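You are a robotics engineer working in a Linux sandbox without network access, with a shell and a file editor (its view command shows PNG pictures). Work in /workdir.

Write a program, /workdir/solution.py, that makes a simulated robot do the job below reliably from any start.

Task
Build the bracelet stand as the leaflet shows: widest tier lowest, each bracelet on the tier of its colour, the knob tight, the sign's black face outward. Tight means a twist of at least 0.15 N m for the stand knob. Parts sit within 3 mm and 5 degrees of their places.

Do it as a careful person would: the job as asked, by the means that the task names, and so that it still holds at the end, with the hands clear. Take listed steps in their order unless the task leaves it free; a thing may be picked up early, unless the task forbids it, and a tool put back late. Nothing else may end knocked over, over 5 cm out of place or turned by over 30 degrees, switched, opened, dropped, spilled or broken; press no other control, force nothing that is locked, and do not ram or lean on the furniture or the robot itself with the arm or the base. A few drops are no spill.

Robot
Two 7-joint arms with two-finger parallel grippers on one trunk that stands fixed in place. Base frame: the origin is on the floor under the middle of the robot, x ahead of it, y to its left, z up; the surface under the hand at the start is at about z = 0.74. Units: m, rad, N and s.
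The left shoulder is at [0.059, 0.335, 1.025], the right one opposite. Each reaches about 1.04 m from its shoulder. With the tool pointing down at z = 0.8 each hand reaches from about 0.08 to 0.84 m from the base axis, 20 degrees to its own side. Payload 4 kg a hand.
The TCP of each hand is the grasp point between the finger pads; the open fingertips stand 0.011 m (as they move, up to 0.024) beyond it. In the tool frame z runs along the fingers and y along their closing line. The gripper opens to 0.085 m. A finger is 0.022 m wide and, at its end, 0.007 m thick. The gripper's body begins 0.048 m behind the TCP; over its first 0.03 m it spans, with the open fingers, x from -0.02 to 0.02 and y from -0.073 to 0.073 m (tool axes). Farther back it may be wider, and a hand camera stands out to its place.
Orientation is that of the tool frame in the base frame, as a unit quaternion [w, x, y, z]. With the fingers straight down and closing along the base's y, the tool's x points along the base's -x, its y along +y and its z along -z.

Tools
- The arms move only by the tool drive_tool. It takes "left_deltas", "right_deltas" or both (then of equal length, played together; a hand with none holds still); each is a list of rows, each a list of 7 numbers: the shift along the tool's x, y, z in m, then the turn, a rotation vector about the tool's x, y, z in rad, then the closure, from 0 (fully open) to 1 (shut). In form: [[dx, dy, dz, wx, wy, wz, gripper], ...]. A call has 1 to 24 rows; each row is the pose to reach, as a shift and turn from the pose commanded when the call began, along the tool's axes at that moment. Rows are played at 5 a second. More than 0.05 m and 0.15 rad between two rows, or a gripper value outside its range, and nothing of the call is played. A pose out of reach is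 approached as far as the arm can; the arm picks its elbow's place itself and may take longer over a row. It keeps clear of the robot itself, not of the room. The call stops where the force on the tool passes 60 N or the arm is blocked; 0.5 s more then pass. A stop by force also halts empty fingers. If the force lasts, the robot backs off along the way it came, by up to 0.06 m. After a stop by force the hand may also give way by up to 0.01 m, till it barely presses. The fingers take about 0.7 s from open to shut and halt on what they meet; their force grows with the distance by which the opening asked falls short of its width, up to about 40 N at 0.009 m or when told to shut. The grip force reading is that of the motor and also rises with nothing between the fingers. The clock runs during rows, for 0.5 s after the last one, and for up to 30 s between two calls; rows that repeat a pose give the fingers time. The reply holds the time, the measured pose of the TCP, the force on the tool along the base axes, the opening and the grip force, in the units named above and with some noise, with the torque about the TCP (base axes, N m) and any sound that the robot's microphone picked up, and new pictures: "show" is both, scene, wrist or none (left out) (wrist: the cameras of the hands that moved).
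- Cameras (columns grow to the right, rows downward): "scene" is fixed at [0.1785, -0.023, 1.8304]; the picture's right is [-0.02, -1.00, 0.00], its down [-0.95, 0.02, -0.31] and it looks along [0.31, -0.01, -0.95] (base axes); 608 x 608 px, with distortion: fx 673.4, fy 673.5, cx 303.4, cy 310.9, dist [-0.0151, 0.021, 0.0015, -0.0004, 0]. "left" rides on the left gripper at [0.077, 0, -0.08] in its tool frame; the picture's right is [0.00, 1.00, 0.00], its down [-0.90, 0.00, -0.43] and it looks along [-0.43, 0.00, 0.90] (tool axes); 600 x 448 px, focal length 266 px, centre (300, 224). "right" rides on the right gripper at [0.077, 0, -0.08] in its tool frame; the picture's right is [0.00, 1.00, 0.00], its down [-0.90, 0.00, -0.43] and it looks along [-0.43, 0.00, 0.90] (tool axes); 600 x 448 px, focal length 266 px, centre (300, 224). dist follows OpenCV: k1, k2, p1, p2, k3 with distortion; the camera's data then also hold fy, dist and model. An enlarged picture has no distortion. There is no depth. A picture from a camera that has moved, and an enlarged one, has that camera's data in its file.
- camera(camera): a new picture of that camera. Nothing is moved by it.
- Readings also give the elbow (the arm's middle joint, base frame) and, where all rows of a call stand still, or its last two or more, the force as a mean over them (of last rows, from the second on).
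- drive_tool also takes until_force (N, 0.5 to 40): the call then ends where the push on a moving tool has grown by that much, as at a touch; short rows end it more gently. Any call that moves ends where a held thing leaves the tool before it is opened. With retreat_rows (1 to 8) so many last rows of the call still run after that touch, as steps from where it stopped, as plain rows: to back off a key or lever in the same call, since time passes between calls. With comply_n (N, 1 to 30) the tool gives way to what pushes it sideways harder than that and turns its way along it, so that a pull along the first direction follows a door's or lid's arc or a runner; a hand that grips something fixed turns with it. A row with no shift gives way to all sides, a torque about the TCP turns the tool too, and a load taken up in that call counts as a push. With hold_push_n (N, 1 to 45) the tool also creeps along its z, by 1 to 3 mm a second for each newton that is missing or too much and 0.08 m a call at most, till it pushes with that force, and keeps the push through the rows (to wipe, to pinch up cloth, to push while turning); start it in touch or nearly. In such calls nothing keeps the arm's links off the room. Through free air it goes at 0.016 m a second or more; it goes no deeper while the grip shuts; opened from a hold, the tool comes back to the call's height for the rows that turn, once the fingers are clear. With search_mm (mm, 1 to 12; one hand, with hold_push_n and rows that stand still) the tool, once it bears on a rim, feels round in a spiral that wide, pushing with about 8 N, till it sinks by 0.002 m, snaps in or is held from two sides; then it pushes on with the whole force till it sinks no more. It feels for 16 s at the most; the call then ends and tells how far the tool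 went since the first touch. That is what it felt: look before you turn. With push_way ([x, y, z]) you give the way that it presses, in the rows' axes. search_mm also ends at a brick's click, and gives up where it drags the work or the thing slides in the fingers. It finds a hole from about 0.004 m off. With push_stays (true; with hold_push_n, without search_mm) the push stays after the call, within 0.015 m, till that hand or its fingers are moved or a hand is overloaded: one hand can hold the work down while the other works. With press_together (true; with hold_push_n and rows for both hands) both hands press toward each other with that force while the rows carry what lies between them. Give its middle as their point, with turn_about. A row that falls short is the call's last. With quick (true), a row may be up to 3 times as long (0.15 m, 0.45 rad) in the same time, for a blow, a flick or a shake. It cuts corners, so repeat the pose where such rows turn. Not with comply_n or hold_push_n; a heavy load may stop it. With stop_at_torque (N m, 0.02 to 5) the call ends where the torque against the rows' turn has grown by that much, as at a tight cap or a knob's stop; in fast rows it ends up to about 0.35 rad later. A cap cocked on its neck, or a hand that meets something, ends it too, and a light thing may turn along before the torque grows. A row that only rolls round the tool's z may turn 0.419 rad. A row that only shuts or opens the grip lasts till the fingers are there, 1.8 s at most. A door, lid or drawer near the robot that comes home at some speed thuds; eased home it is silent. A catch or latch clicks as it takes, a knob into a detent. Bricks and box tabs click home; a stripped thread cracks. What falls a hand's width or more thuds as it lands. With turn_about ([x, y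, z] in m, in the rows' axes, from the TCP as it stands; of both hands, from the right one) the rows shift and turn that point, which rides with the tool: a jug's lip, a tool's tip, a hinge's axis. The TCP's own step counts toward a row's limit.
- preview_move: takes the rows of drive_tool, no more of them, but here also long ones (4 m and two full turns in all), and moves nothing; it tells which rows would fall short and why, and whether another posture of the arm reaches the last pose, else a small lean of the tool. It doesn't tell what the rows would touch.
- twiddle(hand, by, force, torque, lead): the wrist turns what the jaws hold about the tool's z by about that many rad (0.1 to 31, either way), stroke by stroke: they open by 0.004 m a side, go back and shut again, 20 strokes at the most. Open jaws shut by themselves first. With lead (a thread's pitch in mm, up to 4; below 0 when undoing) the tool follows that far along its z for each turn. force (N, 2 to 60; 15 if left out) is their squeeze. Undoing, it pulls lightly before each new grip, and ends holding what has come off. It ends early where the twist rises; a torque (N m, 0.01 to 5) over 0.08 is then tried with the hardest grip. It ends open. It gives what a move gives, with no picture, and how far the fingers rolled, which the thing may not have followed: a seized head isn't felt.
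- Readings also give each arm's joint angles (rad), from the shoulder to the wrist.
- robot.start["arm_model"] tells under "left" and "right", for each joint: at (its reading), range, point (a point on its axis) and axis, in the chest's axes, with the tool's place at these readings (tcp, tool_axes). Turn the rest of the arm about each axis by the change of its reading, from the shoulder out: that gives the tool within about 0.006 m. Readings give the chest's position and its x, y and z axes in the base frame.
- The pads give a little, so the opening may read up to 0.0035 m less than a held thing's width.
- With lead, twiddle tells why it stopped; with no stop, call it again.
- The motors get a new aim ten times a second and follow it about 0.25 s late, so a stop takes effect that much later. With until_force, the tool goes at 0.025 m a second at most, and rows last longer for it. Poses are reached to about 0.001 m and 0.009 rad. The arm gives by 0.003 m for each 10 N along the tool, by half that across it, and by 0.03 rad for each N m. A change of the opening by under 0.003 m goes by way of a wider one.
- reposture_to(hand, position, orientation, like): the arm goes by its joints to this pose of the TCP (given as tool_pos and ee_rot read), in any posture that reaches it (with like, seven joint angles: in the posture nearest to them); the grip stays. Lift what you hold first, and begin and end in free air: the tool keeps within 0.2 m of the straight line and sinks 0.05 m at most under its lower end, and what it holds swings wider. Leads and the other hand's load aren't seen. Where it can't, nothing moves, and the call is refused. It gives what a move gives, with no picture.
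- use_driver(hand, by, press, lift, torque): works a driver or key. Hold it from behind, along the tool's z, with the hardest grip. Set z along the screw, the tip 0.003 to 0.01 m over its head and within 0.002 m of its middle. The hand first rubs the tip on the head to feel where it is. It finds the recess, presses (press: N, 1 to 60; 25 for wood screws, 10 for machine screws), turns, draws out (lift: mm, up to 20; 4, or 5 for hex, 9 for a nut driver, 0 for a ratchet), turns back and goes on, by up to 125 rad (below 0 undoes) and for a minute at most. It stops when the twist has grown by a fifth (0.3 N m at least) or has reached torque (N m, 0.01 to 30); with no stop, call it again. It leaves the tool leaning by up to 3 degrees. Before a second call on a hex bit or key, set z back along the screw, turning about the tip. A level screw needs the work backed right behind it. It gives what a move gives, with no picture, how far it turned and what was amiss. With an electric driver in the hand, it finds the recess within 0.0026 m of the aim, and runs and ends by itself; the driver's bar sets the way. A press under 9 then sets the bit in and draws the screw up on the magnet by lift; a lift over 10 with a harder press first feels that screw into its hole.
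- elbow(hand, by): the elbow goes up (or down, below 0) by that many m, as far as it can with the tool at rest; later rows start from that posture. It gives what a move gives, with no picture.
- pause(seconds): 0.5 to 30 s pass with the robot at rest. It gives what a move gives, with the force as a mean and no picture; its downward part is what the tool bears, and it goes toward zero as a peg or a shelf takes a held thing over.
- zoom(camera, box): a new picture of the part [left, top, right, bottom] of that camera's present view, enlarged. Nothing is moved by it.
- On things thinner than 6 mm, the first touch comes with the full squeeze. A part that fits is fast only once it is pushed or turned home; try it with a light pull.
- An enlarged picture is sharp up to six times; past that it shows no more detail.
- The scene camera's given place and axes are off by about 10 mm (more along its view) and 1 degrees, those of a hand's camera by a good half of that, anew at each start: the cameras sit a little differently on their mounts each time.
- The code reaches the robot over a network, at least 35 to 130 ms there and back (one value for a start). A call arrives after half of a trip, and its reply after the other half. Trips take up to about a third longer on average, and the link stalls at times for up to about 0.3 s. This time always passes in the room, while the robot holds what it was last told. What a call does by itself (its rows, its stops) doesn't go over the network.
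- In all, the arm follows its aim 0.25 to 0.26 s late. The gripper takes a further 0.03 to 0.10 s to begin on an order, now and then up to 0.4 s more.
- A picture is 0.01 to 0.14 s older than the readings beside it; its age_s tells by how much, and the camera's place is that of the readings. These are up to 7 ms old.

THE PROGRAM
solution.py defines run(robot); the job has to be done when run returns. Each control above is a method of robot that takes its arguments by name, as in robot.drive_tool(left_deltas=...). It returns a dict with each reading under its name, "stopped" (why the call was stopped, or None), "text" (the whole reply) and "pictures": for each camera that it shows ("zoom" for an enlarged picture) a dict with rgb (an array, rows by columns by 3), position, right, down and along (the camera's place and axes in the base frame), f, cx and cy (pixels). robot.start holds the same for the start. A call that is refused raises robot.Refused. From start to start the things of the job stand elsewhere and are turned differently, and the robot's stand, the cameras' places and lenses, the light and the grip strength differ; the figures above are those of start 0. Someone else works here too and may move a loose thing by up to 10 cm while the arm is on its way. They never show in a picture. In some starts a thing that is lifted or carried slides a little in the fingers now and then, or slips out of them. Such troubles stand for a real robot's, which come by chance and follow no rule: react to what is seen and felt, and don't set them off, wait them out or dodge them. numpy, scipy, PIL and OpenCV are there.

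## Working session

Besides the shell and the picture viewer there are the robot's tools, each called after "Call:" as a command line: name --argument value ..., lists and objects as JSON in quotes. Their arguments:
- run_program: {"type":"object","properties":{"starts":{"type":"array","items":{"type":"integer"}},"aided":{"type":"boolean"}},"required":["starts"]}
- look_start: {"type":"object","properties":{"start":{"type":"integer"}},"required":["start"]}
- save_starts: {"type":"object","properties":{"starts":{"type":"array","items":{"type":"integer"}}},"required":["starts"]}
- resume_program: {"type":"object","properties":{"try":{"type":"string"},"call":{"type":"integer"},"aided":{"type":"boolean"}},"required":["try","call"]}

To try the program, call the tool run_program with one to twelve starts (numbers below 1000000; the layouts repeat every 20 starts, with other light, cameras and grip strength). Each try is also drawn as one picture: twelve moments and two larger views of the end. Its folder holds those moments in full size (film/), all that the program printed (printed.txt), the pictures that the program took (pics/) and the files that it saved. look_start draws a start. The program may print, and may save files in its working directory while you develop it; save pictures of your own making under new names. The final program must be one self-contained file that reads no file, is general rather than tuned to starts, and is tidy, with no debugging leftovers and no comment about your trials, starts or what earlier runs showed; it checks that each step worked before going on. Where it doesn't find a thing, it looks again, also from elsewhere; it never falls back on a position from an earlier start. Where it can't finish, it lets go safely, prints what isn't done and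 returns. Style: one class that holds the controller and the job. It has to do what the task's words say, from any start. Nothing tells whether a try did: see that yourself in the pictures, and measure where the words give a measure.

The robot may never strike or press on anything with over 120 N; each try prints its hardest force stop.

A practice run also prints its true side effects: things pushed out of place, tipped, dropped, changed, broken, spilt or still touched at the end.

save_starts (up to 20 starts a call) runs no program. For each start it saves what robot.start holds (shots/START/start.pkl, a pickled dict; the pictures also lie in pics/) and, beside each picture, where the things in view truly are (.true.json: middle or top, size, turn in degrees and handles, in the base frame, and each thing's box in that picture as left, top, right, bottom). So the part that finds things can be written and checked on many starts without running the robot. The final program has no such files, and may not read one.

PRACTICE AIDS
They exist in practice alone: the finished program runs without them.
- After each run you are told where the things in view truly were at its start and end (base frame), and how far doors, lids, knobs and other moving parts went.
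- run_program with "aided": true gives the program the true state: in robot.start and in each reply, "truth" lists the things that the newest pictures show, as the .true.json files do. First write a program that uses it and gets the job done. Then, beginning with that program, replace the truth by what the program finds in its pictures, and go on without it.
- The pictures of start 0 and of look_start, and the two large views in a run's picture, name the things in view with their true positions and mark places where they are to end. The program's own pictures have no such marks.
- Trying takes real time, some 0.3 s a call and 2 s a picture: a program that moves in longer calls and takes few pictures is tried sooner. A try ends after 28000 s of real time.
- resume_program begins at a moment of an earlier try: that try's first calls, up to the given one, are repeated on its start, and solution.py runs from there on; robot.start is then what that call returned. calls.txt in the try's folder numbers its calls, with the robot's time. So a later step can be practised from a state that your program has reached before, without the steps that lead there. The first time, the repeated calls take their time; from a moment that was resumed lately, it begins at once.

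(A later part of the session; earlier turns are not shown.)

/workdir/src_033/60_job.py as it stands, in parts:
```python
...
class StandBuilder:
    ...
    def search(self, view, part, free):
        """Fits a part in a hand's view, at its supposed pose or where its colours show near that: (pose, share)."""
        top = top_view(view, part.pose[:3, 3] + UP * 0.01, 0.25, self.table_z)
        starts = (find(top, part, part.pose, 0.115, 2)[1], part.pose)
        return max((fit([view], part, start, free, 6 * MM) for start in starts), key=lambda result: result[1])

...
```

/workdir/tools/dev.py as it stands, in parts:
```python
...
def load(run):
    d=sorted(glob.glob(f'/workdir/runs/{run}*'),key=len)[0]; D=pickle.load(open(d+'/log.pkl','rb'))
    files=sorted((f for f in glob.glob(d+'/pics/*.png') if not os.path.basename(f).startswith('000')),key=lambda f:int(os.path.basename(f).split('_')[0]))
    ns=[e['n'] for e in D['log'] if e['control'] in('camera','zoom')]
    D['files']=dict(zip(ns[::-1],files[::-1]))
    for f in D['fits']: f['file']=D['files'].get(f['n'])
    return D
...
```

```bash
cd /workdir && cat src/30_parts.py && cat src/90_dev.py && cat tools/summ.sh
```

```text
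# ---------------------------------------------------------------- the parts
# A part's frame has its origin under its axis, z up and x toward the back of the stand.

TIER_COLOURS = ("purple", "teal", "yellow", "pink", "white")      # widest first
BASE_TOP, TIER_PITCH, FELT, DISC_HEIGHT = 24.0, 33.0, 9.2, 18.0   # mm
STUD_TOP, SLOT_X, SLOT_DEPTH, PEG = 62.0, -83.0, 12.0, (-8, 8)    # mm
SIGN_SIZE = (5.0, 70.0, 52.0)                                     # mm
LABEL_WIDTH = 22 * MM
SMALL_PARTS = ("knob", "sign")
# Colours as multiples of the table's.
SHADES = {"purple": (0.56, 0.42, 0.9), "teal": (0.3, 0.74, 0.82), "yellow": (1.2, 1.08, 0.4),
          "pink": (1.25, 0.68, 1.0), "white": (1.2, 1.24, 1.3), "wood": (1.2, 1.08, 0.84),
          "brass": (0.95, 0.76, 0.28), "table": (1.0, 1.0, 1.0)}


def make_part(name, kind, solids, edges, seat=(0, 0, 0), repeats=1, dots=None, least_share=0.4, **sizes):
    """The model of a part, and what is known of it as the job goes on.

    seat: its place on the base, in mm. repeats: how many turns about its axis fit that place.
    dots: what it looks like, if not like its solids. least_share: of its edges, that a picture must show.
    sizes, in mm: its width between the fingers, the lowest height of their tips (floor), the height at
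    which it is gripped when it lies (waist), and how far over its seat it first meets the stand (entry).
    """
    points = cloud(solids, 3 * MM)
    return Record(name=name, kind=kind, solids=solids, edges=joined(edges), seat=pose(np.array(seat) * MM),
                  repeats=repeats, least_share=least_share, dots=dots or coloured_dots(solids), cloud=points,
                  radius=np.abs(points[:, :2]).max(), middle=UP * (points[:, 2].min() + points[:, 2].max()) / 2,
                  pose=None, mounted=False, lost=False, setbacks=0, misses=[],
                  **{key: value * MM for key, value in sizes.items()})


def make_base():
    xs, ys, slot = (-100, 62), (-62, 62), ((SLOT_X - 3, SLOT_X + 3), (-35.6, 35.6))
    solids = [box(xs, ys, (0, BASE_TOP), "walnut"), box(PEG, PEG, (BASE_TOP, 33.5), "walnut"),
              box(*slot, (BASE_TOP - 1, BASE_TOP + 0.1), "slot")]
    edges = (rectangle(xs, ys, BASE_TOP - 0.2, BRIGHTER, outline=True) + rectangle(xs, ys, BASE_TOP - 0.2, weight=0.3)
             + rectangle(*slot, BASE_TOP, BRIGHTER) + rectangle(PEG, PEG, 33.4, weight=1.5))
    return make_part("base", "base", solids, edges)


def make_tier(level):
    colour, felt, hub = TIER_COLOURS[level], 51.8 - 2.95 * level, 24.3 - 1.6 * level
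    to_wood = colour_step(SHADES[colour], SHADES["wood"])
    solids = [ring(0, felt + 1.5, 0, FELT - 0.2, "wood"), ring(0, felt, 4, FELT, colour),
              ring(0, hub, 4, TIER_PITCH, "wood")]
    edges = [circle(felt, FELT, to_wood), circle(hub, FELT, -to_wood), circle(hub - 0.5, 32.6, weight=0.5)]
    if colour == TIER_COLOURS[-1]:
        solids.append(ring(0, 4, 30, STUD_TOP))
        edges.append(circle(3, STUD_TOP, weight=0.5))
    else:
        solids.append(ring(0, 10, 30, 42.4, "wood"))
    return make_part(f"{colour} tier", "tier", solids, edges, (0, 0, BASE_TOP + level * TIER_PITCH), 4,
                     width=2 * hub, floor=FELT + 3, entry=9.5)


def make_bracelet(level):
    colour, middle = TIER_COLOURS[level], 36.2 - 1.6 * level
    inner, outer, cord = middle - 4.6, middle + 4.5, f"{colour} cord"
    solids = [ring(inner, outer, 3, 16.5, cord), box((middle, outer + 8), (-6, 6), (4, 15), cord)]
    edges = [circle(radius, height, contrast, outline=True) for height in (4, 15.5)
             for radius, contrast in ((outer, SMOOTHER), (inner, -SMOOTHER))]
    over_hub = (STUD_TOP if colour == TIER_COLOURS[-1] else 42.4) - FELT
    return make_part(f"{colour} bracelet", "bracelet", solids, edges, (0, 0, BASE_TOP + level * TIER_PITCH + FELT),
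                     dots=coloured_dots(solids[:1]), width=2 * outer, floor=3, entry=over_hub)


def make_disc():
    solids = [ring(0, 40, 0, 6, "walnut"), ring(0, 17, 0, DISC_HEIGHT, "walnut")]
    edges = [circle(40, 6, BRIGHTER, outline=True), circle(40, 0, BRIGHTER, outline=True, weight=0.5),
             circle(17, DISC_HEIGHT, weight=0.5), circle(4.5, DISC_HEIGHT, BRIGHTER, weight=2)]
    return make_part("top disc", "disc", solids, edges, (0, 0, BASE_TOP + 5 * TIER_PITCH), 24,
                     least_share=0.3, width=34, floor=8, entry=STUD_TOP - TIER_PITCH)


def make_knob():
    to_table = colour_step(SHADES["brass"], SHADES["table"])
    solids = [ring(0, 9, 0, 7, "brass"), ring(0, 13.75, 6, 17.8, "brass"), ring(0, 9, 17, 21, "brass")]
    rims = ((9, 0), (13.75, 6), (13.75, 17.8), (9, 21))
    edges = [circle(*rim, to_table, outline=True) for rim in rims] + [circle(4.4, 0, BRIGHTER, weight=2)]
    dots = coloured_dots([ring(4.4, 9, 0, 7, "brass"), ring(0, 4.4, 0, 1, "hole"), *solids[1:]], 0.5 * MM)
    return make_part("knob", "knob", solids, edges, (0, 0, BASE_TOP + 5 * TIER_PITCH + DISC_HEIGHT), 24, dots,
                     width=27.5, floor=5, waist=14, entry=STUD_TOP - TIER_PITCH - DISC_HEIGHT)


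def sign_solids(foot):
    return [box((-2.3, 2.5), (-35, 35), (foot, foot + 52), "wood"),
            box((-2.6, -2.0), (-34.5, 34.5), (foot, foot + 51.5), "black")]


def make_sign():
    face = np.array([(-2.5, 34.6, 0), (-2.5, -34.6, 0), (-2.5, -34.6, 51.6), (-2.5, 34.6, 51.6)])
    edges = (polygon(face, BRIGHTER) + rectangle((-2.3, 2.3), (-34.8, 34.8), 51.7)
             + polygon(face * (-1, -1, 1), colour_step(SHADES["wood"], SHADES["table"]), outline=True))
    dots = coloured_dots([box((-2.5, 0), (-35, 35), (0, 52), "black"), box((0, 2.5), (-35, 35), (0, 52), "wood")])
    return make_part("sign", "sign", sign_solids(0), edges, (SLOT_X, 0, BASE_TOP - SLOT_DEPTH), 1, dots,
                     least_share=0.3, width=5, floor=22, waist=26, entry=SLOT_DEPTH)


SIGN_IN_HOLDER = pose((0, 0, 4 * MM))


def make_holder():
    solids = [box((-16, 16), (-48, 48), (0, 14), "wood")]
    return make_part("sign holder", "holder", solids, rectangle((-15.8, 15.8), (-47.8, 47.8), 13.7),
                     dots=coloured_dots(solids + sign_solids(4)))


def make_leaflet():
    """The sheet leans back from the middle of its lower edge."""
    solids = [box((z / 2 - 4, z / 2 + 8), (-218, 218), (z, z + 12)) for z in range(0, 275, 12)]
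    y, z = np.mgrid[-217:217:1.2, 0:278:0.9].reshape(2, -1)
    dots = Record(points=np.c_[z / 2, y, z] * MM, labels=np.zeros(len(y), int), materials=["paper"])
    return make_part("leaflet", "leaflet", solids, rectangle((0, 1), (-210, 210), 0), dots=dots)


# ---------------------------------------------------------------- the hand (tool frame)

FULL_OPENING = 0.0855
CAMERA_PLACE, CAMERA_AXIS = np.array([0.077, 0, -0.08]), np.array([-0.431, 0, 0.902])


def fingertip(opening):
    """How far the fingertips stand beyond the TCP; their links swing forward as they shut."""
    return np.sqrt(0.0572 ** 2 - (opening / 2 - 0.005) ** 2) - 0.0322


def finger_solids(opening):
    half, tip = opening / 2 / MM, fingertip(opening) / MM
    solids = [box((-20, 20), (-63 - 0.3 * half, 63 + 0.3 * half), (-98, -47))]
    for side in (-1, 1):
        solids += [box((-11, 11), (side * half, side * (half + 7.5)), (tip - 38, tip)),
                   box((-11, 11), (side * half, side * (half + 13)), (tip - 38, tip - 7)),
                   box((-18, 18), (side * (half - 8), side * (half + 33)), (tip - 60, tip - 36)),
                   box((-14, 14), (side * half, side * min(half + 50, 76)), (tip - 72, tip - 52))]
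    return solids


# The palm, wrist, camera with its stalk, vision module and connector.
PALM_CLOUD = cloud([ring(0, 38, -260, -97), ring(0, 60, -360, -260), box((64, 99), (-14, 14), (-111, -78)),
                    box((35, 70), (-6, 6), (-122, -98)), box((0, 79), (-46, 46), (-166, -134)),
                    box((-56, -30), (-18, 18), (-118, -79))], 9 * MM)


@lru_cache
def finger_cloud(opening):
    return cloud(finger_solids(opening), 8 * MM)


def hand_cloud(opening):
    return np.vstack([PALM_CLOUD, finger_cloud(opening)])




# ================================================================ development hooks
import pickle, time, functools, os, traceback
DEV = Record(truth={}, calls=0, log=[], fits=[], builder=None, depth=0, pic=0)
TN = lambda p: {'base': 'stand base', 'knob': 'stand knob', 'sign': 'size sign', 'sign holder': 'size sign', 'leaflet': 'bracelet stand leaflet'}.get(p.name, p.name.replace(' bracelet', ' sample bracelet'))
def truepose(p):
    t = DEV.truth.get(TN(p))
    if t is None: return None
    y = np.radians(t['yaw']); c = np.array([*t['centre'][:2], t['foot_top_z'][0]])
    if p.kind in ('base', 'sign', 'holder', 'leaflet'): y += np.pi / 2
    T = upright(c, y)
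    off = {'base': (0.019, 0, 0), 'bracelet': (-0.0022, 0, 0.002), 'leaflet': (-0.0965, 0, 0), 'holder': (0, 0, -0.004)}.get(p.kind, (0, 0, 0))
    return T @ pose(off)
def r1(v, k=1): return '[' + ' '.join('%.*f' % (k, x) for x in np.ravel(v)) + ']'
def err(p, frame):
    T = truepose(p)
    if T is None or frame is None: return ''
    return 'err%s yaw%+.1f tilt %.0f/%s' % (r1((frame - T)[:3, 3] * 1e3), np.degrees(wrapped(yaw_of(frame) - yaw_of(T), 2 * np.pi / p.repeats)), np.degrees(lean_of(frame)), DEV.truth[TN(p)]['tilt'])
def say(*a):
    with open('dev.txt', 'a') as f: print('%4d %6.1f' % (DEV.calls, DEV.builder.readings.get('clock', 0)), *a, file=f)
def take_truth(r):
    t = r.get('truth') or []
    for x in (t if isinstance(t, list) else t.get('things', [])): DEV.truth[x['name']] = x
_call = StandBuilder.call
def call(self, control, **a):
    t0 = time.time()
    try: r = _call(self, control, **a)
    except RuntimeError as e: say('REFUSED', e); raise
    DEV.calls += 1; take_truth(r)
    if r.get('pictures'): DEV.pic = DEV.calls
    DEV.log.append(dict(n=DEV.calls, control=control, args=a, real=time.time() - t0, reply={k: v for k, v in r.items() if k != 'pictures'}))
    more = extra(r)
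    if control not in ('camera', 'zoom') and more and not ('changed by as much' in more and '|' not in more): say('  ', control, 'says:', more[:300])
    return r
StandBuilder.call = call
_make_view = make_view
def make_view(*a, **k):
    v = _make_view(*a, **k); v.n = DEV.pic; return v
_fit = fit
def fit(views, part, start, free, reach, pivot=None):
    found, share = _fit(views, part, start, free, reach, pivot); view = views[0]
    say('   fit', part.name, 'pic', view.n, 'share %.2f' % share, 'moved', r1((found - start)[:3, 3] * 1e3), err(part, found))
    DEV.fits.append(dict(n=view.n, part=part.name, view={k: v for k, v in vars(view).items() if k not in ('rgb', 'channels')}, start=start, free=free, reach=reach, pivot=pivot, found=found, share=share, truth=truepose(part), t=DEV.truth.get(TN(part))))
    return found, share
_adjust = adjust_camera
def adjust_camera(sightings, spots, loose, spread):
    step, moved, errors = _adjust(sightings, spots, loose, spread)
    say('   adjust', r1(step[:3] * 1e3, 2), r1(np.degrees(step[3:]), 2), 'z %.4f' % moved[0, 2], 'px', r1(errors, 2))
    return step, moved, errors
def traced(name, after=None):
    inner = getattr(StandBuilder, name)
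    def outer(self, *a, **k):
        try: r = inner(self, *a, **k)
        except RuntimeError as e:
            if not getattr(e, 'said', 0): say('!!', name, e); e.said = 1
            raise
        if after: say(name, after(self, r, *a))
        return r
    setattr(StandBuilder, name, outer)
def state(s, h): return '%s %s w%.1f F%s' % (h, r1(s.tool(h)[:3, 3] * 1e3), s.width(h) * 1e3, r1(s.readings[h + '_force']))
def surveyed(s, r, *a):
    bad = [(t.name, None if t.pose is None else int(apart(t.pose, truepose(t)) * 1e3)) for t in s.things if t.pose is None or (truepose(t) is not None and t.kind != 'leaflet' and apart(t.pose, truepose(t)) > 0.006)]
    return 'off: %s clutter %d' % (bad, len(s.clutter))
traced('scan', surveyed)
traced('plan', lambda s, r, p, hands: '%s: %s yaw %.0f lean %.0f seat %.0f' % (p.name, r[0], np.degrees(tool_yaw(p.pose @ r[1])), 180 - np.degrees(lean_of(r[1])), np.degrees(yaw_of(r[2]))))
traced('plan_turning', lambda s, r, p, hands: '%s: %s yaw %.0f lean %.0f width %.0f -> rest %d' % (p.name, r[0], np.degrees(tool_yaw(p.pose @ r[1])), 180 - np.degrees(lean_of(p.pose @ r[1])), width_of(p, r[1]) * 1e3, r[2]))
def examined(s, r, p, v):
    t = DEV.truth.get(TN(p))
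    return '%s lost %s at %s lean %.0f' % (p.name, p.lost, r1(place(p.pose, p.middle) * 1e3, 0), np.degrees(lean_of(p.pose))) + (' TRUE err %s tilt %s' % (r1((place(p.pose, p.middle) - t['centre']) * 1e3), t['tilt']) if t else '')
traced('examine', examined)
traced('trace', lambda s, r, p, v: '%s at %s' % (p.name, r1(r * 1e3, 0)))
traced('put_down', lambda s, r, h, p: '%s at %s lean %.0f tool lean %.0f' % (p.name, r1(place(p.pose, p.middle) * 1e3, 0), np.degrees(lean_of(p.pose)), 180 - np.degrees(lean_of(s.tool(h)))))
_where = whereabouts
def whereabouts(*a):
    r = _where(*a); say('   whereabouts %.2f %s' % (r[0], r1(r[1] * 1e3, 0))); return r
traced('align', lambda s, r, h, p: ' '.join('%.0f' % np.degrees(wrapped(yaw_of(truepose(t)) - yaw_of(truepose(s.base)), np.pi / 2)) for t in s.tiers[:s.tiers.index(p) + 1]) if DEV.truth else '')
traced('measure', lambda s, r, h, p, g: p.name + ' ' + err(p, p.pose))
traced('settle', lambda s, r, h, g, tol, pt=(0, 0, 0): 'left %s %.2f deg' % (r1(place(s.tool(h) - g, pt) * 1e3), np.degrees(np.linalg.norm(difference(s.tool(h), g)[3:]))))
traced('touch_down', lambda s, r, h, g, d, pt: 'sank %.1f off %s' % (r * 1e3, r1(place(s.tool(h) - g, pt)[:2] * 1e3)))
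traced('slot_in', lambda s, r, h, g, d: '%s off %s' % (r, r1((s.tool(h) - g)[:3, 3] * 1e3)))
traced('creep', lambda s, r, h, *a: '%s %s' % (r, state(s, h)))
traced('grip', lambda s, r, h, o: state(s, h) + ' gf %.0f' % s.readings[h + '_gripper_force'])
traced('measure_held', lambda s, r, h, v: 'local %s lean %.1f' % (r1(s.held.local[:3, 3] * 1e3), np.degrees(lean_of(s.held.part.pose))))
for name in ('set_down', 'work_in'): traced(name, lambda s, r, h, p, g: '%s off %s' % (r, r1((s.tool(h) - g)[:3, 3] * 1e3)))
traced('start_thread', lambda s, r, h, g: '%s off %s' % (r, r1((s.tool(h) - g)[:3, 3] * 1e3)))
def inspected(s, r, h, p, seat, g):
    T, B = truepose(p), truepose(s.base); o = difference(s.base.pose @ seat, p.pose)
    seen = '== %s %s %.2f seen %s %s' % (p.name, r < 0.7, r, r1(o[:3] * 1e3), r1(np.degrees(o[3:])))
    if T is None or B is None: return seen
    d = inverse(B @ seat) @ T
    return '%s TRUE off seat %s yaw %.0f tilt %s; base %s' % (seen, r1(d[:3, 3] * 1e3), np.degrees(wrapped(yaw_of(d), 2 * np.pi / p.repeats)), DEV.truth[TN(p)]['tilt'], r1(B[:2, 3] * 1e3, 0))
traced('inspect', inspected)
for name in ('play', 'insert', 'tighten', 'measure_stand', 'move', 'pick', 'calibrate', 'mount_part', 'travel', 'stage', 'handle', 'fetch'): traced(name)
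_mount = StandBuilder.mount_part
def mount_part(self, part):
    if part.mounted: return
    pickle.dump(dict(calls=DEV.calls, vars={k: v for k, v in vars(self).items() if k != 'robot'}, start=self.robot.start), open('state_%d.pkl' % DEV.calls, 'wb')) if DEV_STATES else None
    say('==== begin', part.name, 'cpu %.0f real %.0f' % (time.process_time(), time.time() - DEV.t0))
    return _mount(self, part)
StandBuilder.mount_part = mount_part
class Proxy:
    def __init__(s, robot, start): s._r, s.start = robot, start
    def __getattr__(s, k): return getattr(s._r, k)
def restore(robot, path):
    S = pickle.load(open(path, 'rb')); b = StandBuilder(Proxy(robot, S['start'])); V = S['vars']
    for k in ('commanded', 'opening', 'mount', 'table_z', 'doubt', 'clutter', 'readings', 'inland'): setattr(b, k, V[k])
    old = {t.name: t for t in V['things']}
    for t in b.things:
        if t.name in old: t.pose, t.mounted = old[t.name].pose, old[t.name].mounted
    for t in b.steps:
        if t.mounted: b.base.dots = masked(b.base.dots, place(t.seat, t.dots.points))
    DEV.calls = S['calls']; b.prepare = lambda: None
    return b
def truth_now(b, *parts):
    b.call('camera', camera='scene')
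    say('   truth', *['%s %s yaw %s tilt %s;' % (p.name, DEV.truth[TN(p)]['centre'], DEV.truth[TN(p)]['yaw'], DEV.truth[TN(p)]['tilt']) for p in parts])
def extra(r): return ' | '.join(l for l in r['text'].split('\n') if not l.startswith(('left_', 'right_', 'chest', 'clock', 'left joints', 'right joints')))
def run(robot):
    global ATTEMPTS
    DEV.t0 = time.time(); b = DEV.builder = restore(robot, DEV_RESUME) if DEV_RESUME else StandBuilder(robot); take_truth(robot.start)
    ATTEMPTS = DEV_ATTEMPTS or ATTEMPTS
    try: experiment(b)
    except Exception: traceback.print_exc()
    finally:
        say('end cpu %.0f real %.0f' % (time.process_time(), time.time() - DEV.t0))
        pickle.dump(dict(log=DEV.log, fits=DEV.fits), open('log.pkl', 'wb'))
def experiment(b): b.build()
DEV_ATTEMPTS, DEV_STATES, DEV_RESUME = 7, True, None
#!/bin/bash
# summ.sh RUN : errors and odd replies
for d in /workdir/runs/$1*; do echo "--- $(basename $d) $(grep 'end cpu' $d/dev.txt | cut -c1-60) reach:$(grep -c 'out of reach' $d/dev.txt) leant:$(grep -c 'leant' $d/dev.txt) work_in:$(grep -c ' work_in' $d/dev.txt) corr:$(grep -c '== .* False' $d/dev.txt)"; grep -E '!!|REFUSED|says' $d/dev.txt | sed -E 's/hardest press of base, trunk or arm so far: [0-9]+ N( \| )?//; s/drive_tool says: //' | grep -v -E 'fingers rolled.*strokes: [0-9]+$|first touch|torque asked|torque grew|out of reach|leant|says: *$|^ *[0-9]+ +[0-9.]+ *$|changed by as much|force on the' | cut -c1-${2:-110} | head -12; done
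```

```bash
cd /workdir && python - <<'E'
import re,glob,numpy as np,collections
R=collections.defaultdict(list); M=collections.defaultdict(list)
for f in sorted(glob.glob('runs/0*/dev.txt')):
    n=int(f.split('/')[1][:3])
    if n<19: continue
    last={}
    for l in open(f):
        m=re.search(r'== (\w+) bracelet \w+ ([\d.]+) seen \[(.*?)\] \[(.*?)\] TRUE off seat \[(.*?)\] yaw (\S+)',l)
        if m: last[m[1]]=(np.array(m[3].split(),float),np.array(m[4].split(),float),np.array(m[5].split(),float),float(m[6]))
    for k,v in last.items(): R[k].append(np.r_[v[0][:2],v[1][2],v[2][:2],v[3]])
np.set_printoptions(precision=1,suppress=True)
for k,v in R.items():
    v=np.array(v); print(k,len(v),'seen xy yaw, true xy yaw: mean',v.mean(0),'sd',v.std(0),'max',np.abs(v).max(0))
E
ls runs/*/log.pkl | wc -l; python - <<'E'
import json
d=json.load(open('/workdir/shots/0/pics/000_scene.true.json'))
d=d if isinstance(d,list) else d.get('things',d)
for t in d:
    if 'bracelet' in t['name']: print(t)
E
```

```text
purple 20 seen xy yaw, true xy yaw: mean [-0.  -0.1 -0.2 -0.5 -0.4 -1.4] sd [1.  0.6 0.9 1.3 0.7 1. ] max [2.  1.8 2.4 3.  1.9 3. ]
teal 20 seen xy yaw, true xy yaw: mean [ 0.3  0.4  0.2 -0.3  0.3 -0.7] sd [0.7 0.6 1.4 0.9 0.7 1.5] max [1.7 1.8 2.3 2.2 1.5 2. ]
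yellow 20 seen xy yaw, true xy yaw: mean [-0.1  0.3  0.1  0.2 -0.6  0.6] sd [0.9 0.6 1.2 1.3 0.8 1. ] max [1.8 1.3 2.1 2.8 2.  3. ]
pink 20 seen xy yaw, true xy yaw: mean [ 0.1  0.3 -0.2  0.1 -0.  -1. ] sd [0.8 0.8 1.1 1.2 1.  0.8] max [1.8 1.6 2.1 2.8 2.4 2. ]
white 20 seen xy yaw, true xy yaw: mean [ 0.4  0.4  0.3  0.2  0.4 -0.7] sd [0.6 0.7 1.4 1.  0.6 1.4] max [1.6 1.3 2.2 2.8 1.6 3. ]
111
{'name': 'purple sample bracelet', 'centre': [0.59, -0.344, 0.749], 'size': [0.093, 0.084, 0.022], 'yaw': 104.0, 'tilt': 0, 'foot_top_z': [0.738, 0.76], 'box': [473, 259, 511, 298]}
{'name': 'teal sample bracelet', 'centre': [0.409, 0.106, 0.749], 'size': [0.089, 0.079, 0.022], 'yaw': -145.0, 'tilt': 0, 'foot_top_z': [0.738, 0.76], 'box': [207, 355, 254, 403]}
{'name': 'yellow sample bracelet', 'centre': [0.399, -0.197, 0.749], 'size': [0.087, 0.081, 0.021], 'yaw': 77.0, 'tilt': 0, 'foot_top_z': [0.738, 0.76], 'box': [388, 361, 440, 408]}
{'name': 'pink sample bracelet', 'centre': [0.677, 0.139, 0.749], 'size': [0.083, 0.077, 0.021], 'yaw': -132.0, 'tilt': 0, 'foot_top_z': [0.738, 0.76], 'box': [196, 211, 237, 250]}
{'name': 'white sample bracelet', 'centre': [0.808, -0.344, 0.749], 'size': [0.079, 0.072, 0.022], 'yaw': 17.0, 'tilt': 0, 'foot_top_z': [0.738, 0.76], 'box': [464, 145, 503, 183]}
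```

```bash
cd /workdir && python - <<'E'
import re,glob,numpy as np,collections
first=[];corr=[];rows=[]
for f in sorted(glob.glob('runs/0*/dev.txt')):
    n=int(f.split('/')[1][:3])
    if n<17: continue
    seen=set()
    for l in open(f):
        m=re.search(r'== (\w+) bracelet \w+ ([\d.]+) seen \[(.*?)\] \[(.*?)\] TRUE off seat \[(.*?)\] yaw (\S+)',l)
        if m:
            v=np.r_[np.array(m[3].split(),float)[:2],np.array(m[4].split(),float)[2],np.array(m[5].split(),float)[:2],float(m[6])]
            (corr if m[1] in seen else first).append(v); seen.add(m[1]); rows.append((m[1],v))
np.set_printoptions(precision=2,suppress=True)
for n,v in (('first',first),('corr',corr)):
    v=np.array(v); print(n,len(v),'mean',v.mean(0),'sd',v.std(0),'max',np.abs(v).max(0), 'radial pct',np.percentile(np.hypot(v[:,0],v[:,1]),[50,75,90]))
res=[]
for c in 'purple teal yellow pink white'.split():
    d=np.array([v[3:]-v[:3] for k,v in rows if k==c]); print(c,d.mean(0),d.std(0)); res+=list(d-d.mean(0))
print(np.std(res,0),np.abs(res).max(0))
E
cat src/40_vision.py | sed -n 1,200p
```

```text
first 155 mean [ 0.2   0.28 -0.07  0.09 -0.03 -0.82] sd [0.89 0.75 1.97 1.19 0.86 1.73] max [2.6 2.6 7.9 3.  2.4 7. ] radial pct [1.   1.39 1.87]
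corr 28 mean [ 0.06  0.23 -0.07 -0.26 -0.25 -0.46] sd [0.75 0.81 1.   1.08 1.03 1.48] max [1.7 2.3 2.3 3.1 3.3 3. ] radial pct [0.92 1.39 1.65]
purple [-0.5  -0.23 -1.18] [0.77 0.7  0.73]
teal [-0.67 -0.13 -0.9 ] [0.81 0.86 1.07]
yellow [ 0.27 -0.92  0.47] [0.61 0.71 0.86]
pink [ 0.21 -0.37 -0.7 ] [0.69 0.78 1.15]
white [ 0.04 -0.05 -1.16] [0.75 0.62 1.56]
[0.73 0.74 1.11] [2.3  1.95 3.16]
# ---------------------------------------------------------------- pictures

def picture_frame(picture):
    """The camera's pose as the picture gives it."""
    axes = np.array([picture["right"], picture["down"], picture["along"]]).T
    return pose(picture["position"], Rotation.from_matrix(axes).as_matrix())


def make_view(picture, camera, covers=()):
    """covers: (solids, pose) of the things known to stand in this view."""
    return Record(rgb=np.asarray(picture["rgb"], np.float32) + 1, camera=camera, covers=list(covers), channels={},
                  focal=np.array([picture["f"], picture.get("fy", picture["f"])]),
                  centre=np.array([picture["cx"], picture["cy"]]) - 0.5, dist=picture.get("dist"))


def changed(record, **fields):
    return Record(**{**vars(record), **fields})


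def project(view, points):
    """Pixel columns and rows; points behind the camera land far outside the picture."""
    local = (points - view.camera[:3, 3]) @ view.camera[:3, :3]
    flat = np.clip(local[..., :2] / np.maximum(local[..., 2:], 1e-4), -3, 3)
    if view.dist is not None:
        k1, k2, p1, p2, k3 = view.dist
        x, y = flat[..., 0], flat[..., 1]
        r2 = np.minimum(x * x + y * y, 1)
        gain = 1 + r2 * (k1 + r2 * (k2 + r2 * k3))
        flat = np.stack([x * gain + 2 * p1 * x * y + p2 * (r2 + 2 * x * x),
                         y * gain + 2 * p2 * x * y + p1 * (r2 + 2 * y * y)], -1)
    return flat * view.focal + view.centre


def sample(image, pixels):
    return cv2.remap(image, np.float32(pixels), None, cv2.INTER_LINEAR, borderMode=cv2.BORDER_REPLICATE)


def in_picture(view, pixels, border=2):
    return ((pixels > border) & (pixels < np.array(view.rgb.shape[1::-1]) - 1 - border)).all(-1)


def pixels_per_metre(view, point):
    return view.focal[0] / max((point - view.camera[:3, 3]) @ view.camera[:3, 2], 0.03)


def table_colour(view, table_z):
    """The median of the greyish pixels on the work area, or of the whole picture if that is out of sight."""
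    spots = np.mgrid[0.25:0.75:0.005, -0.42:0.4:0.005, table_z:table_z + 1].reshape(3, -1).T
    pixels = project(view, spots)
    column, row = pixels[in_picture(view, pixels)].astype(int).T
    colours = view.rgb[row, column]
    colours = colours[(colours.min(1) > 0.72 * colours.max(1)) & (colours.max(1) > 0.5 * np.median(view.rgb))]
    return np.median(colours if len(colours) > 200 else view.rgb.reshape(-1, 3), 0)


def covered_pixels(view, covers):
    """Marks the pixels that show these things."""
    mask = np.zeros(view.rgb.shape[:2], np.uint8)
    for solids, frame in covers:
        for solid in solids:
            hollow = solid.radii and solid.radii[0] > 0
            size = max(solid.high - solid.low)
            pixels = project(view, place(frame, skin(solid, size / 14))).astype(np.int32)
            if hollow:
                for pixel in pixels.tolist():
                    cv2.circle(mask, pixel, int(size / 20 * pixels_per_metre(view, frame[:3, 3])), 1, -1)
            else:
                cv2.fillConvexPoly(mask, cv2.convexHull(pixels), 1)
    return mask


def texture(logs, scale):
    """Fine contrast in the direction that has least, so that lone edges don't count; scale: pixels a mm."""
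    fine = cv2.GaussianBlur(logs, (0, 0), max(0.3 * scale, 0.6))
    across, down = (cv2.Sobel(fine, -1, *order) * max(scale, 2) / 8 for order in ((1, 0), (0, 1)))
    a, b, c = (cv2.GaussianBlur(product, (0, 0), max(0.8 * scale, 1.1))
               for product in (across * across, across * down, down * down))
    return np.sqrt(np.maximum((a + c) / 2 - np.hypot((a - c) / 2, b), 0))


# ---------------------------------------------------------------- finding a part

CELL = 2 * MM


def top_view(view, centre, reach, table_z, cell=CELL):
    """The picture laid on the level plane through centre: what its cells look like, and which are in sight."""
    steps = np.arange(-round(reach / cell), round(reach / cell) + 1) * cell
    points = centre + np.stack([*np.meshgrid(steps, steps, indexing="ij"), np.zeros((len(steps),) * 2)], -1)
    pixels = project(view, points)
    scale = pixels_per_metre(view, centre)
    rgb = view.rgb / np.float32(table_colour(view, table_z))
    rough = texture(np.log(rgb.mean(-1) + 0.08), scale * MM)
    colours, rough = (sample(cv2.GaussianBlur(image, (0, 0), 0.35 * cell * scale), pixels) for image in (rgb, rough))
    top = Record(view=view, cell=cell, points=points, pixels=pixels, seen=np.float32(in_picture(view, pixels)))
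    hide(top, view.covers)
    top.maps = material_maps(colours, rough, top.seen > 0)
    return top


def hide(top, covers):
    top.seen *= sample(covered_pixels(top.view, covers), top.pixels) == 0


def clutter_of(top):
    """Points on whatever stands out from the table and isn't hidden."""
    return top.points[cv2.erode(top.maps["clutter"] * top.seen, np.ones((3, 3))) > 0.5] + UP * 0.006


def material_maps(rgb, rough, seen):
    """For each material, how much each cell looks like it (0 to 1)."""
    hue, saturation, value = cv2.split(cv2.cvtColor(rgb, cv2.COLOR_RGB2HSV))
    grey = ramp(saturation, 0.2, 0.12)
    plain = np.where(seen & (saturation < 0.14) & (value > 0.45), value, 1.0)
    lit = value / (cv2.medianBlur(np.uint8(np.clip(plain, 0, 2) * 127), 111) / np.float32(127))
    lines = (np.ones((1, 21)), np.ones((21, 1)), np.eye(15), np.eye(15)[::-1])
    around = np.min([cv2.morphologyEx(value, cv2.MORPH_CLOSE, np.uint8(line)) for line in lines], 0)

    def tint(middle, width, least):
        off = 180 - np.abs(np.abs(hue - middle) - 180)
        return ramp(off, width + 6, width) * ramp(saturation, least - 0.08, least + 0.04)

    dark, dull = ramp(lit, 0.9, 0.76) * ramp(lit, 0.12, 0.2) * ramp(saturation, 0.62, 0.52), ramp(saturation, 0.3, 0.2)
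    sheen = ramp(lit, 0.95, 0.83) * ramp(lit, 0.12, 0.2) * dull * tint(320, 40, 0.05)
    maps = {"purple": tint(258, 22, 0.25), "teal": tint(189, 14, 0.3), "yellow": tint(50, 9, 0.46),
            "pink": tint(326, 20, 0.22), "white": grey * ramp(lit, 1.04, 1.14), "brass": tint(43, 12, 0.48),
            "wood": tint(38, 16, 0.15) * ramp(saturation, 0.56, 0.46) * ramp(lit, 0.55, 0.7),
            "walnut": np.maximum(dark * np.maximum(tint(15, 20, 0.1), 0.6 * dull), sheen),
            "black": ramp(lit, 0.6, 0.45),
            "paper": cv2.morphologyEx(grey * ramp(value, 1.12, 1.24), cv2.MORPH_CLOSE, np.ones((35, 35))),
            "clutter": np.maximum(ramp(saturation, 0.4, 0.5), ramp(value, 0.4, 0.3)),
            "slot": ramp(value / cv2.blur(value, (11, 11)), 0.9, 0.72),
            "hole": 3 * ramp(value / around, 0.85, 0.55),
            "table": grey * ramp(lit, 0.4, 0.6) * ramp(lit, 1.3, 1.1)}
    maps.update({f"{colour} cord": maps[colour] for colour in TIER_COLOURS})
    maps["white cord"] = grey * ramp(rough, 0.02, 0.06) * ramp(lit, 0.45, 0.6)
    return {name: np.float32(values) for name, values in maps.items()}


def cells_of(top, points):
    """The rows and columns at which points show in a top view."""
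    eye, corner = top.view.camera[:3, 3], top.points[0, 0]
    slope = (points[..., :2] - eye[:2]) / np.maximum(eye[2] - points[..., 2:], 0.01)
    return (eye[:2] + slope * (eye[2] - corner[2]) - corner[:2]) / top.cell


def stencil(top, dots, frame):
    """The cells that each material of a part covers in a top view, and a band of cells round them."""
    points = place(frame, dots.points)
    flat = cells_of(top, points) - (frame[:2, 3] - top.points[0, 0, :2]) / top.cell
    half = int(np.abs(flat).max()) + 6
    order = np.argsort(points[:, 2])
    row, column = (np.round(flat[order]).astype(int) + half).T
    image = np.full((2 * half + 1,) * 2, -1)
    image[row, column] = dots.labels[order]
    regions = {name: image == i for i, name in enumerate(dots.materials) if name and (image == i).sum() > 25}
    body = np.uint8(image >= 0)
    return regions, cv2.dilate(body, np.ones((9, 9))) > cv2.dilate(body, np.ones((3, 3)))


def match_shape(top, part, frames, reach, nearness=0.0):
    """The best match of a part slid by up to reach from any of these poses: (score from 0 to 1, pose)."""
    distance = np.linalg.norm(top.points[..., :2] - frames[0][:2, 3], axis=-1)
    rows, columns = np.nonzero(distance <= reach)
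    best = (0.0, frames[0])
    if not len(rows):
        return best
    first, last = np.array([rows.min(), columns.min()]), np.array([rows.max(), columns.max()]) + 1
    window = np.s_[first[0]:last[0], first[1]:last[1]]

    def total(image, kernel):
        end = last + len(kernel) - 1
        padded = np.pad(image * top.seen, len(kernel) // 2)[first[0]:end[0], first[1]:end[1]]
        return cv2.matchTemplate(padded, np.float32(kernel), cv2.TM_CCORR)

    for frame in frames:
        regions, around = stencil(top, part.dots, frame)
        main, *others = sorted(regions, key=lambda name: -regions[name].sum())
        body = regions[main] / regions[main].sum()
        in_sight = np.maximum(total(np.float32(1), body), 0.2 if part.kind == "leaflet" else 0.6)
        score = total(top.maps[main], body - around / around.sum()) / in_sight
        for name in others:
            score *= 0.3 + 0.7 * ramp(total(top.maps[name], regions[name] / regions[name].sum()), 0, 0.6)
        score *= (distance[window] <= reach) / (1 + nearness * distance[window])
        cell = np.unravel_index(np.argmax(score), score.shape)
        if score[cell] > best[0]:
            best = (float(score[cell]), pose(np.r_[top.points[window][cell][:2], frame[2, 3]], frame[:3, :3]))
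    return best


def turned(frame, degrees):
    return [frame @ upright((0, 0, 0), angle * DEG) for angle in degrees]


def find(top, part, expected, reach, nearness=0.0):
    """Where a part stands within reach of the expected pose: (score, pose). A round one keeps its turn."""
    coarse = fine = (0,)
    if part.kind in ("base", "holder") and part.pose is None:
        coarse, fine = range(0, 360, 30), range(-186, 180, 6)
    elif part.kind in ("base", "leaflet"):
```

```bash
cd /workdir && sed -n 200,361p src/40_vision.py; cat tools/dev.py | head -40
```

```text
    elif part.kind in ("base", "leaflet"):
        coarse, fine = range(-24, 25, 12), range(-9, 10, 3)
    rough = match_shape(top, part, turned(expected, coarse), reach, nearness)[1]
    if part.kind == "leaflet":            # it is so tall that its outline changes with its place
        rough = match_shape(top, part, turned(pose(rough[:3, 3], expected[:3, :3]), coarse), 0.1)[1]
    return match_shape(top, part, turned(rough, fine), 0.06 if len(fine) > 1 else 0.025)


# ---------------------------------------------------------------- measuring a part

def channels(view, point):
    """The channels in which edges are sought, for things as far away as point."""
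    scale = round(pixels_per_metre(view, point) * MM * 2) / 2
    if scale not in view.channels:
        logs = np.log(view.rgb + 12)
        rough = ramp(texture(logs.mean(-1), scale), 0.02, 0.08)
        view.channels[scale] = np.dstack([cv2.GaussianBlur(logs, (0, 0), 0.7), np.float32(rough)])
    return view.channels[scale]


def visible(view, solids, points, frame, outline=False, grown=-0.45 * MM):
    """Which points of a part can be seen; outline points also need the part not to lie behind them."""
    ray = place(inverse(frame), view.camera[:3, 3]) - points
    length = np.linalg.norm(ray, axis=1, keepdims=True)

    def along(steps):
        return points[:, None] + (ray / length)[:, None] * steps[..., None]

    steps = np.geomspace(0.7 * MM, 0.09, 45)[None]
    clear = ~inside(solids, along(steps), grown).any(1) & ~(outline & inside(solids, along(-steps), grown).any(1))
    far = place(frame, along(length * np.linspace(0.015, 0.9, 80)))
    for cover, cover_frame in view.covers:
        clear &= ~inside(cover, place(inverse(cover_frame), far), 1.5 * MM).any(1)
    return clear & in_picture(view, project(view, place(frame, points)), 4)


def match_edges(view, part, frame, reach):
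    """Pairs the edge points that show with the strongest fitting edge within reach of each."""
    edges, scale = part.edges, pixels_per_metre(view, frame[:3, 3])
    shown = visible(view, part.solids, edges.points, frame, edges.outline)
    span = max(round(reach * scale), 2)
    offsets = np.arange(-span - 0.5, span + 0.6, 0.5)
    pixels = project(view, place(frame, edges.points))
    tangent = project(view, place(frame, edges.points + edges.tangents * 0.1 * MM)) - pixels
    facing = np.sign(dot(place(inverse(frame), view.camera[:3, 3]) - edges.points, edges.face))
    normal = unit(tangent[:, ::-1] * [-1, 1]) * facing[:, None]
    spots = pixels[:, None] + normal[:, None] * offsets[None, :, None]
    image, stride = channels(view, frame[:3, 3]), max(scale * MM, 1) if part.kind == "bracelet" else 1
    step = sample(image, spots + stride * normal[:, None]) - sample(image, spots - stride * normal[:, None])
    contrast = np.where(edges.contrast.any(1)[:, None], np.einsum("nkc,nc->nk", step, edges.contrast),
                        np.linalg.norm(step[..., :3], axis=-1))
    inner = contrast[:, 1:-1]
    peaks = inner * (inner >= contrast[:, :-2]) * (inner >= contrast[:, 2:])
    best = np.argmax(np.minimum(peaks, 0.4) * (1 - 0.5 * np.abs(offsets[1:-1]) / span), 1)
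    rows = np.arange(len(best))
    before, peak, after = (contrast[rows, best + k] for k in range(3))
    offset = offsets[best + 1] + 0.25 * np.clip((before - after) / np.minimum(before - 2 * peak + after, -1e-6), -2, 2)
    used = shown & (peaks[rows, best] > (0.2 if part.kind == "bracelet" else 0.04))
    return Record(points=edges.points[used], pixels=(pixels + normal * offset[:, None])[used], normal=normal[used],
                  weight=(edges.weight * ramp(peak, 0.02, 0.12))[used], possible=edges.weight[shown].sum(), scale=scale)


def freedom(x, y, z, lean=0.0, yaw=0.0):
    """How far a part may be from where it is thought to be, from mm and degrees."""
    return np.array([x * MM, y * MM, z * MM, lean * DEG, lean * DEG, yaw * DEG])


def fit(views, part, start, free, reach, pivot=None):
    """The pose at which a part's edges best meet those in these views: (pose, share of edges met).

    free: how far it may be from start, along and about the axes of pivot (or its own).
    reach: how far the first search for edges goes.
    """
    tolerance = (1.8 if part.kind == "bracelet" else 0.35) * MM
    pivot = start if pivot is None else pivot
    local, free, step = inverse(pivot) @ start, np.maximum(free, 1e-6), np.zeros(6)

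    def errors(trial):
        frame = nudged(pivot, trial) @ local
        return np.concatenate([dot(project(view, place(frame, match.points)) - match.pixels, match.normal) / match.scale
                               for view, match in zip(views, matches)])

    for span in np.geomspace(reach, 2 * tolerance, 4):
        matches = [match_edges(view, part, nudged(pivot, step) @ local, span) for view in views]
        weights, spread = np.concatenate([match.weight for match in matches]), max(span / 2, tolerance)
        if len(weights) < 15:
            return start, 0.0
        for _ in range(6):
            off = errors(step)
            slope = np.array([errors(step + d) - off for d in np.eye(6) * 1e-6]).T * 1e6
            weight = weights / (1 + (off / spread) ** 2) ** 2 / (4 * spread) ** 2
            step -= np.linalg.solve((slope.T * weight) @ slope + np.diag(free ** -2.0),
                                    slope.T @ (weight * off) + step / free ** 2)
    met = np.abs(errors(step)) < tolerance + 0.5 / matches[0].scale
    possible = max(sum(match.possible for match in matches), 0.15 * part.edges.weight.sum())
    return nudged(pivot, step) @ local, weights[met].sum() / possible


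def label_turn(view, tier, frame):
    """How far a tier is turned from frame, by the four labels on its rim; None if none shows."""
    radius, angles = tier.solids[0].radii[1] + 0.5 * MM, np.arange(0, 360, 0.25) * DEG
    outward = np.c_[np.cos(angles), np.sin(angles), 0 * angles]
    rim = outward * radius + UP * np.linspace(2, 7, 11)[:, None, None] * MM
    strip = sample(np.log(view.rgb.mean(-1)), project(view, place(frame, rim)))
    ray = place(inverse(frame), view.camera[:3, 3]) - rim[0]
    facing = ramp((ray * outward).sum(1) / np.linalg.norm(ray, axis=1), 0.1, 0.35)
    facing *= visible(view, [], rim[0], frame)
    letter = int(5 * MM / radius / angles[1]) | 1
    ink = uniform_filter1d(grey_closing(strip, (1, letter), mode="wrap") - strip, 2, axis=0).max(0)
    ink = grey_closing(ink, letter, mode="wrap")
    strongest = (ink * facing).max()
    evidence = (facing * (ramp(ink / max(strongest, 1e-6), 0.2, 0.5) - 0.5)).reshape(4, -1).sum(0)
    scores = uniform_filter1d(evidence, int(LABEL_WIDTH / radius / angles[1]) | 1, mode="wrap")
    if strongest < 0.15 or scores.max() < 0.12:
        return None
    return wrapped(angles[np.argmax(scores)], np.pi / 2)


def knot_turn(view, bracelet, frame, most=np.pi):
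    """How far a bracelet is turned from frame, by its knot; None if that doesn't show."""
    loop, knot = bracelet.solids
    angles = np.arange(360) * DEG
    radii, heights = np.mgrid[loop.high[0] + 3 * MM:knot.high[0]:2 * MM, 5 * MM:15 * MM:4 * MM].reshape(2, -1, 1)
    points = np.stack([radii * np.cos(angles), radii * np.sin(angles), heights + 0 * angles], -1)
    shown = visible(view, [loop], points.reshape(-1, 3), frame, True, 1.5 * MM).reshape(-1, len(angles))
    rough = sample(channels(view, frame[:3, 3]), project(view, place(frame, points)))[..., 3]
    scores = gaussian_filter1d((rough * shown).sum(0) / np.maximum(shown.sum(0), 2), 6, mode="wrap")
    scores *= np.abs(wrapped(angles)) <= most
    return wrapped(angles[np.argmax(scores)]) if scores.max() > 0.3 else None


def face_turn(view, sign, frame):
    """How far the sign is turned from frame, by whether its black or its wooden face shows; None if neither does."""
    facing = unit(place(inverse(frame), view.camera[:3, 3]))[0]
    if abs(facing) < 0.1:
        return None
    y, z = np.mgrid[-28:29:2, 16:41:2]
    face = sample(view.rgb, project(view, place(frame, np.dstack([0 * y + np.sign(facing) * 2.6, y, z]) * MM)))
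    red, _, blue = np.percentile(face, 25, (0, 1)) / table_colour(view, frame[2, 3])
    return np.pi * ((red - blue > 0.1) != (facing > 0))


def adjust_camera(sightings, spots, loose, spread):
    """The correction of a camera's pose, and the spots, that best explain where its pictures show them.

    sightings: (view, index of a spot, its pixel). loose: how far the spots may be off along the table
    and how far the table's height. spread: how far the camera may be off (m, rad). Also gives each error in pixels.
    """
    def unpack(values):
        return values[:6], spots + np.c_[values[7:].reshape(-1, 2), np.full(len(spots), values[6])]

    def errors(values):
        step, moved = unpack(values)
        return np.array([project(changed(view, camera=nudged(view.camera, step)), moved[index]) - pixel
                         for view, index, pixel in sightings])

    sizes = np.r_[np.repeat(spread, 3), loose[1], np.full(2 * len(spots), loose[0])]
    values = least_squares(lambda trial: np.r_[errors(trial).ravel() / 0.25, trial / sizes], 0 * sizes,
                           x_scale=sizes, loss="soft_l1").x
    return (*unpack(values), np.linalg.norm(errors(values), axis=1))


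import pickle,json,time,glob
exec(''.join(open(f).read() for f in sorted(glob.glob('/workdir/src/[1-7]*.py'))))
TN=lambda p:{'base':'stand base','knob':'stand knob','sign':'size sign','sign holder':'size sign','leaflet':'bracelet stand leaflet'}.get(p.name,p.name.replace(' bracelet',' sample bracelet'))
def truepose(p,t):
    y=np.radians(t['yaw']); c=np.array([*t['centre'][:2],t['foot_top_z'][0]])
    if p.kind in('base','sign','holder','leaflet'): y+=np.pi/2
    T=upright(c,y)
    if p.kind=='base': T=T@pose((0.019,0,0))
    if p.kind=='bracelet': T=T@pose((-0.0022,0,0.002))
    if p.kind=='leaflet': T=T@pose((-0.0965,0,0))
    if p.kind=='holder': T=T@pose((0,0,-0.004))
    return T
def overlay(view,items,scale=1,white=200):
    im=np.clip(view.rgb*(white if view.rgb.max()<10 else 1),0,255).astype(np.uint8)
    im=cv2.resize(im,None,fx=scale,fy=scale,interpolation=cv2.INTER_CUBIC)
    for part,frame,col in items:
        v=visible(view,part.solids,part.edges.points,frame,part.edges.outline)
        for p in project(view,place(frame,part.edges.points[v])):
            cv2.circle(im,tuple(int(x) for x in np.round((p+0.5)*scale-0.5)),0 if scale<2 else 1,col,-1)
    return im
def save(name,im): cv2.imwrite(name,im[...,::-1])
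def sheet(name,ims,cols):
    h=max(i.shape[0] for i in ims); w=max(i.shape[1] for i in ims); rows=-(-len(ims)//cols)
    S=np.zeros((rows*h,cols*w,3),np.uint8)
    for k,i in enumerate(ims): S[k//cols*h:k//cols*h+i.shape[0],k%cols*w:k%cols*w+i.shape[1]]=i
    save(name,S)
def label(im,s): cv2.putText(im,s,(3,14),0,0.5,(255,0,0),1); return im
PARTS={p.name:p for p in [make_base(),make_disc(),make_knob(),make_sign(),make_holder()]+[make_tier(i) for i in range(5)]+[make_bracelet(i) for i in range(5)]}
import os
def load(run):
    d=sorted(glob.glob(f'/workdir/runs/{run}*'),key=len)[0]; D=pickle.load(open(d+'/log.pkl','rb'))
    files=sorted((f for f in glob.glob(d+'/pics/*.png') if not os.path.basename(f).startswith('000')),key=lambda f:int(os.path.basename(f).split('_')[0]))
    ns=[e['n'] for e in D['log'] if e['control'] in('camera','zoom')]
    D['files']=dict(zip(ns[::-1],files[::-1]))
    for f in D['fits']: f['file']=D['files'].get(f['n'])
    return D
def view_of(f): return Record(rgb=cv2.imread(f['file'])[...,::-1].astype(np.float32)+1,channels={},**f['view'])
def r1(v,k=1): return '['+' '.join('%.*f'%(k,x) for x in np.ravel(v))+']'
def crop(view,items,point,rad,size=400):
    c=project(view,point); r=rad*pixels_per_metre(view,point); k=size/(2*r)
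```

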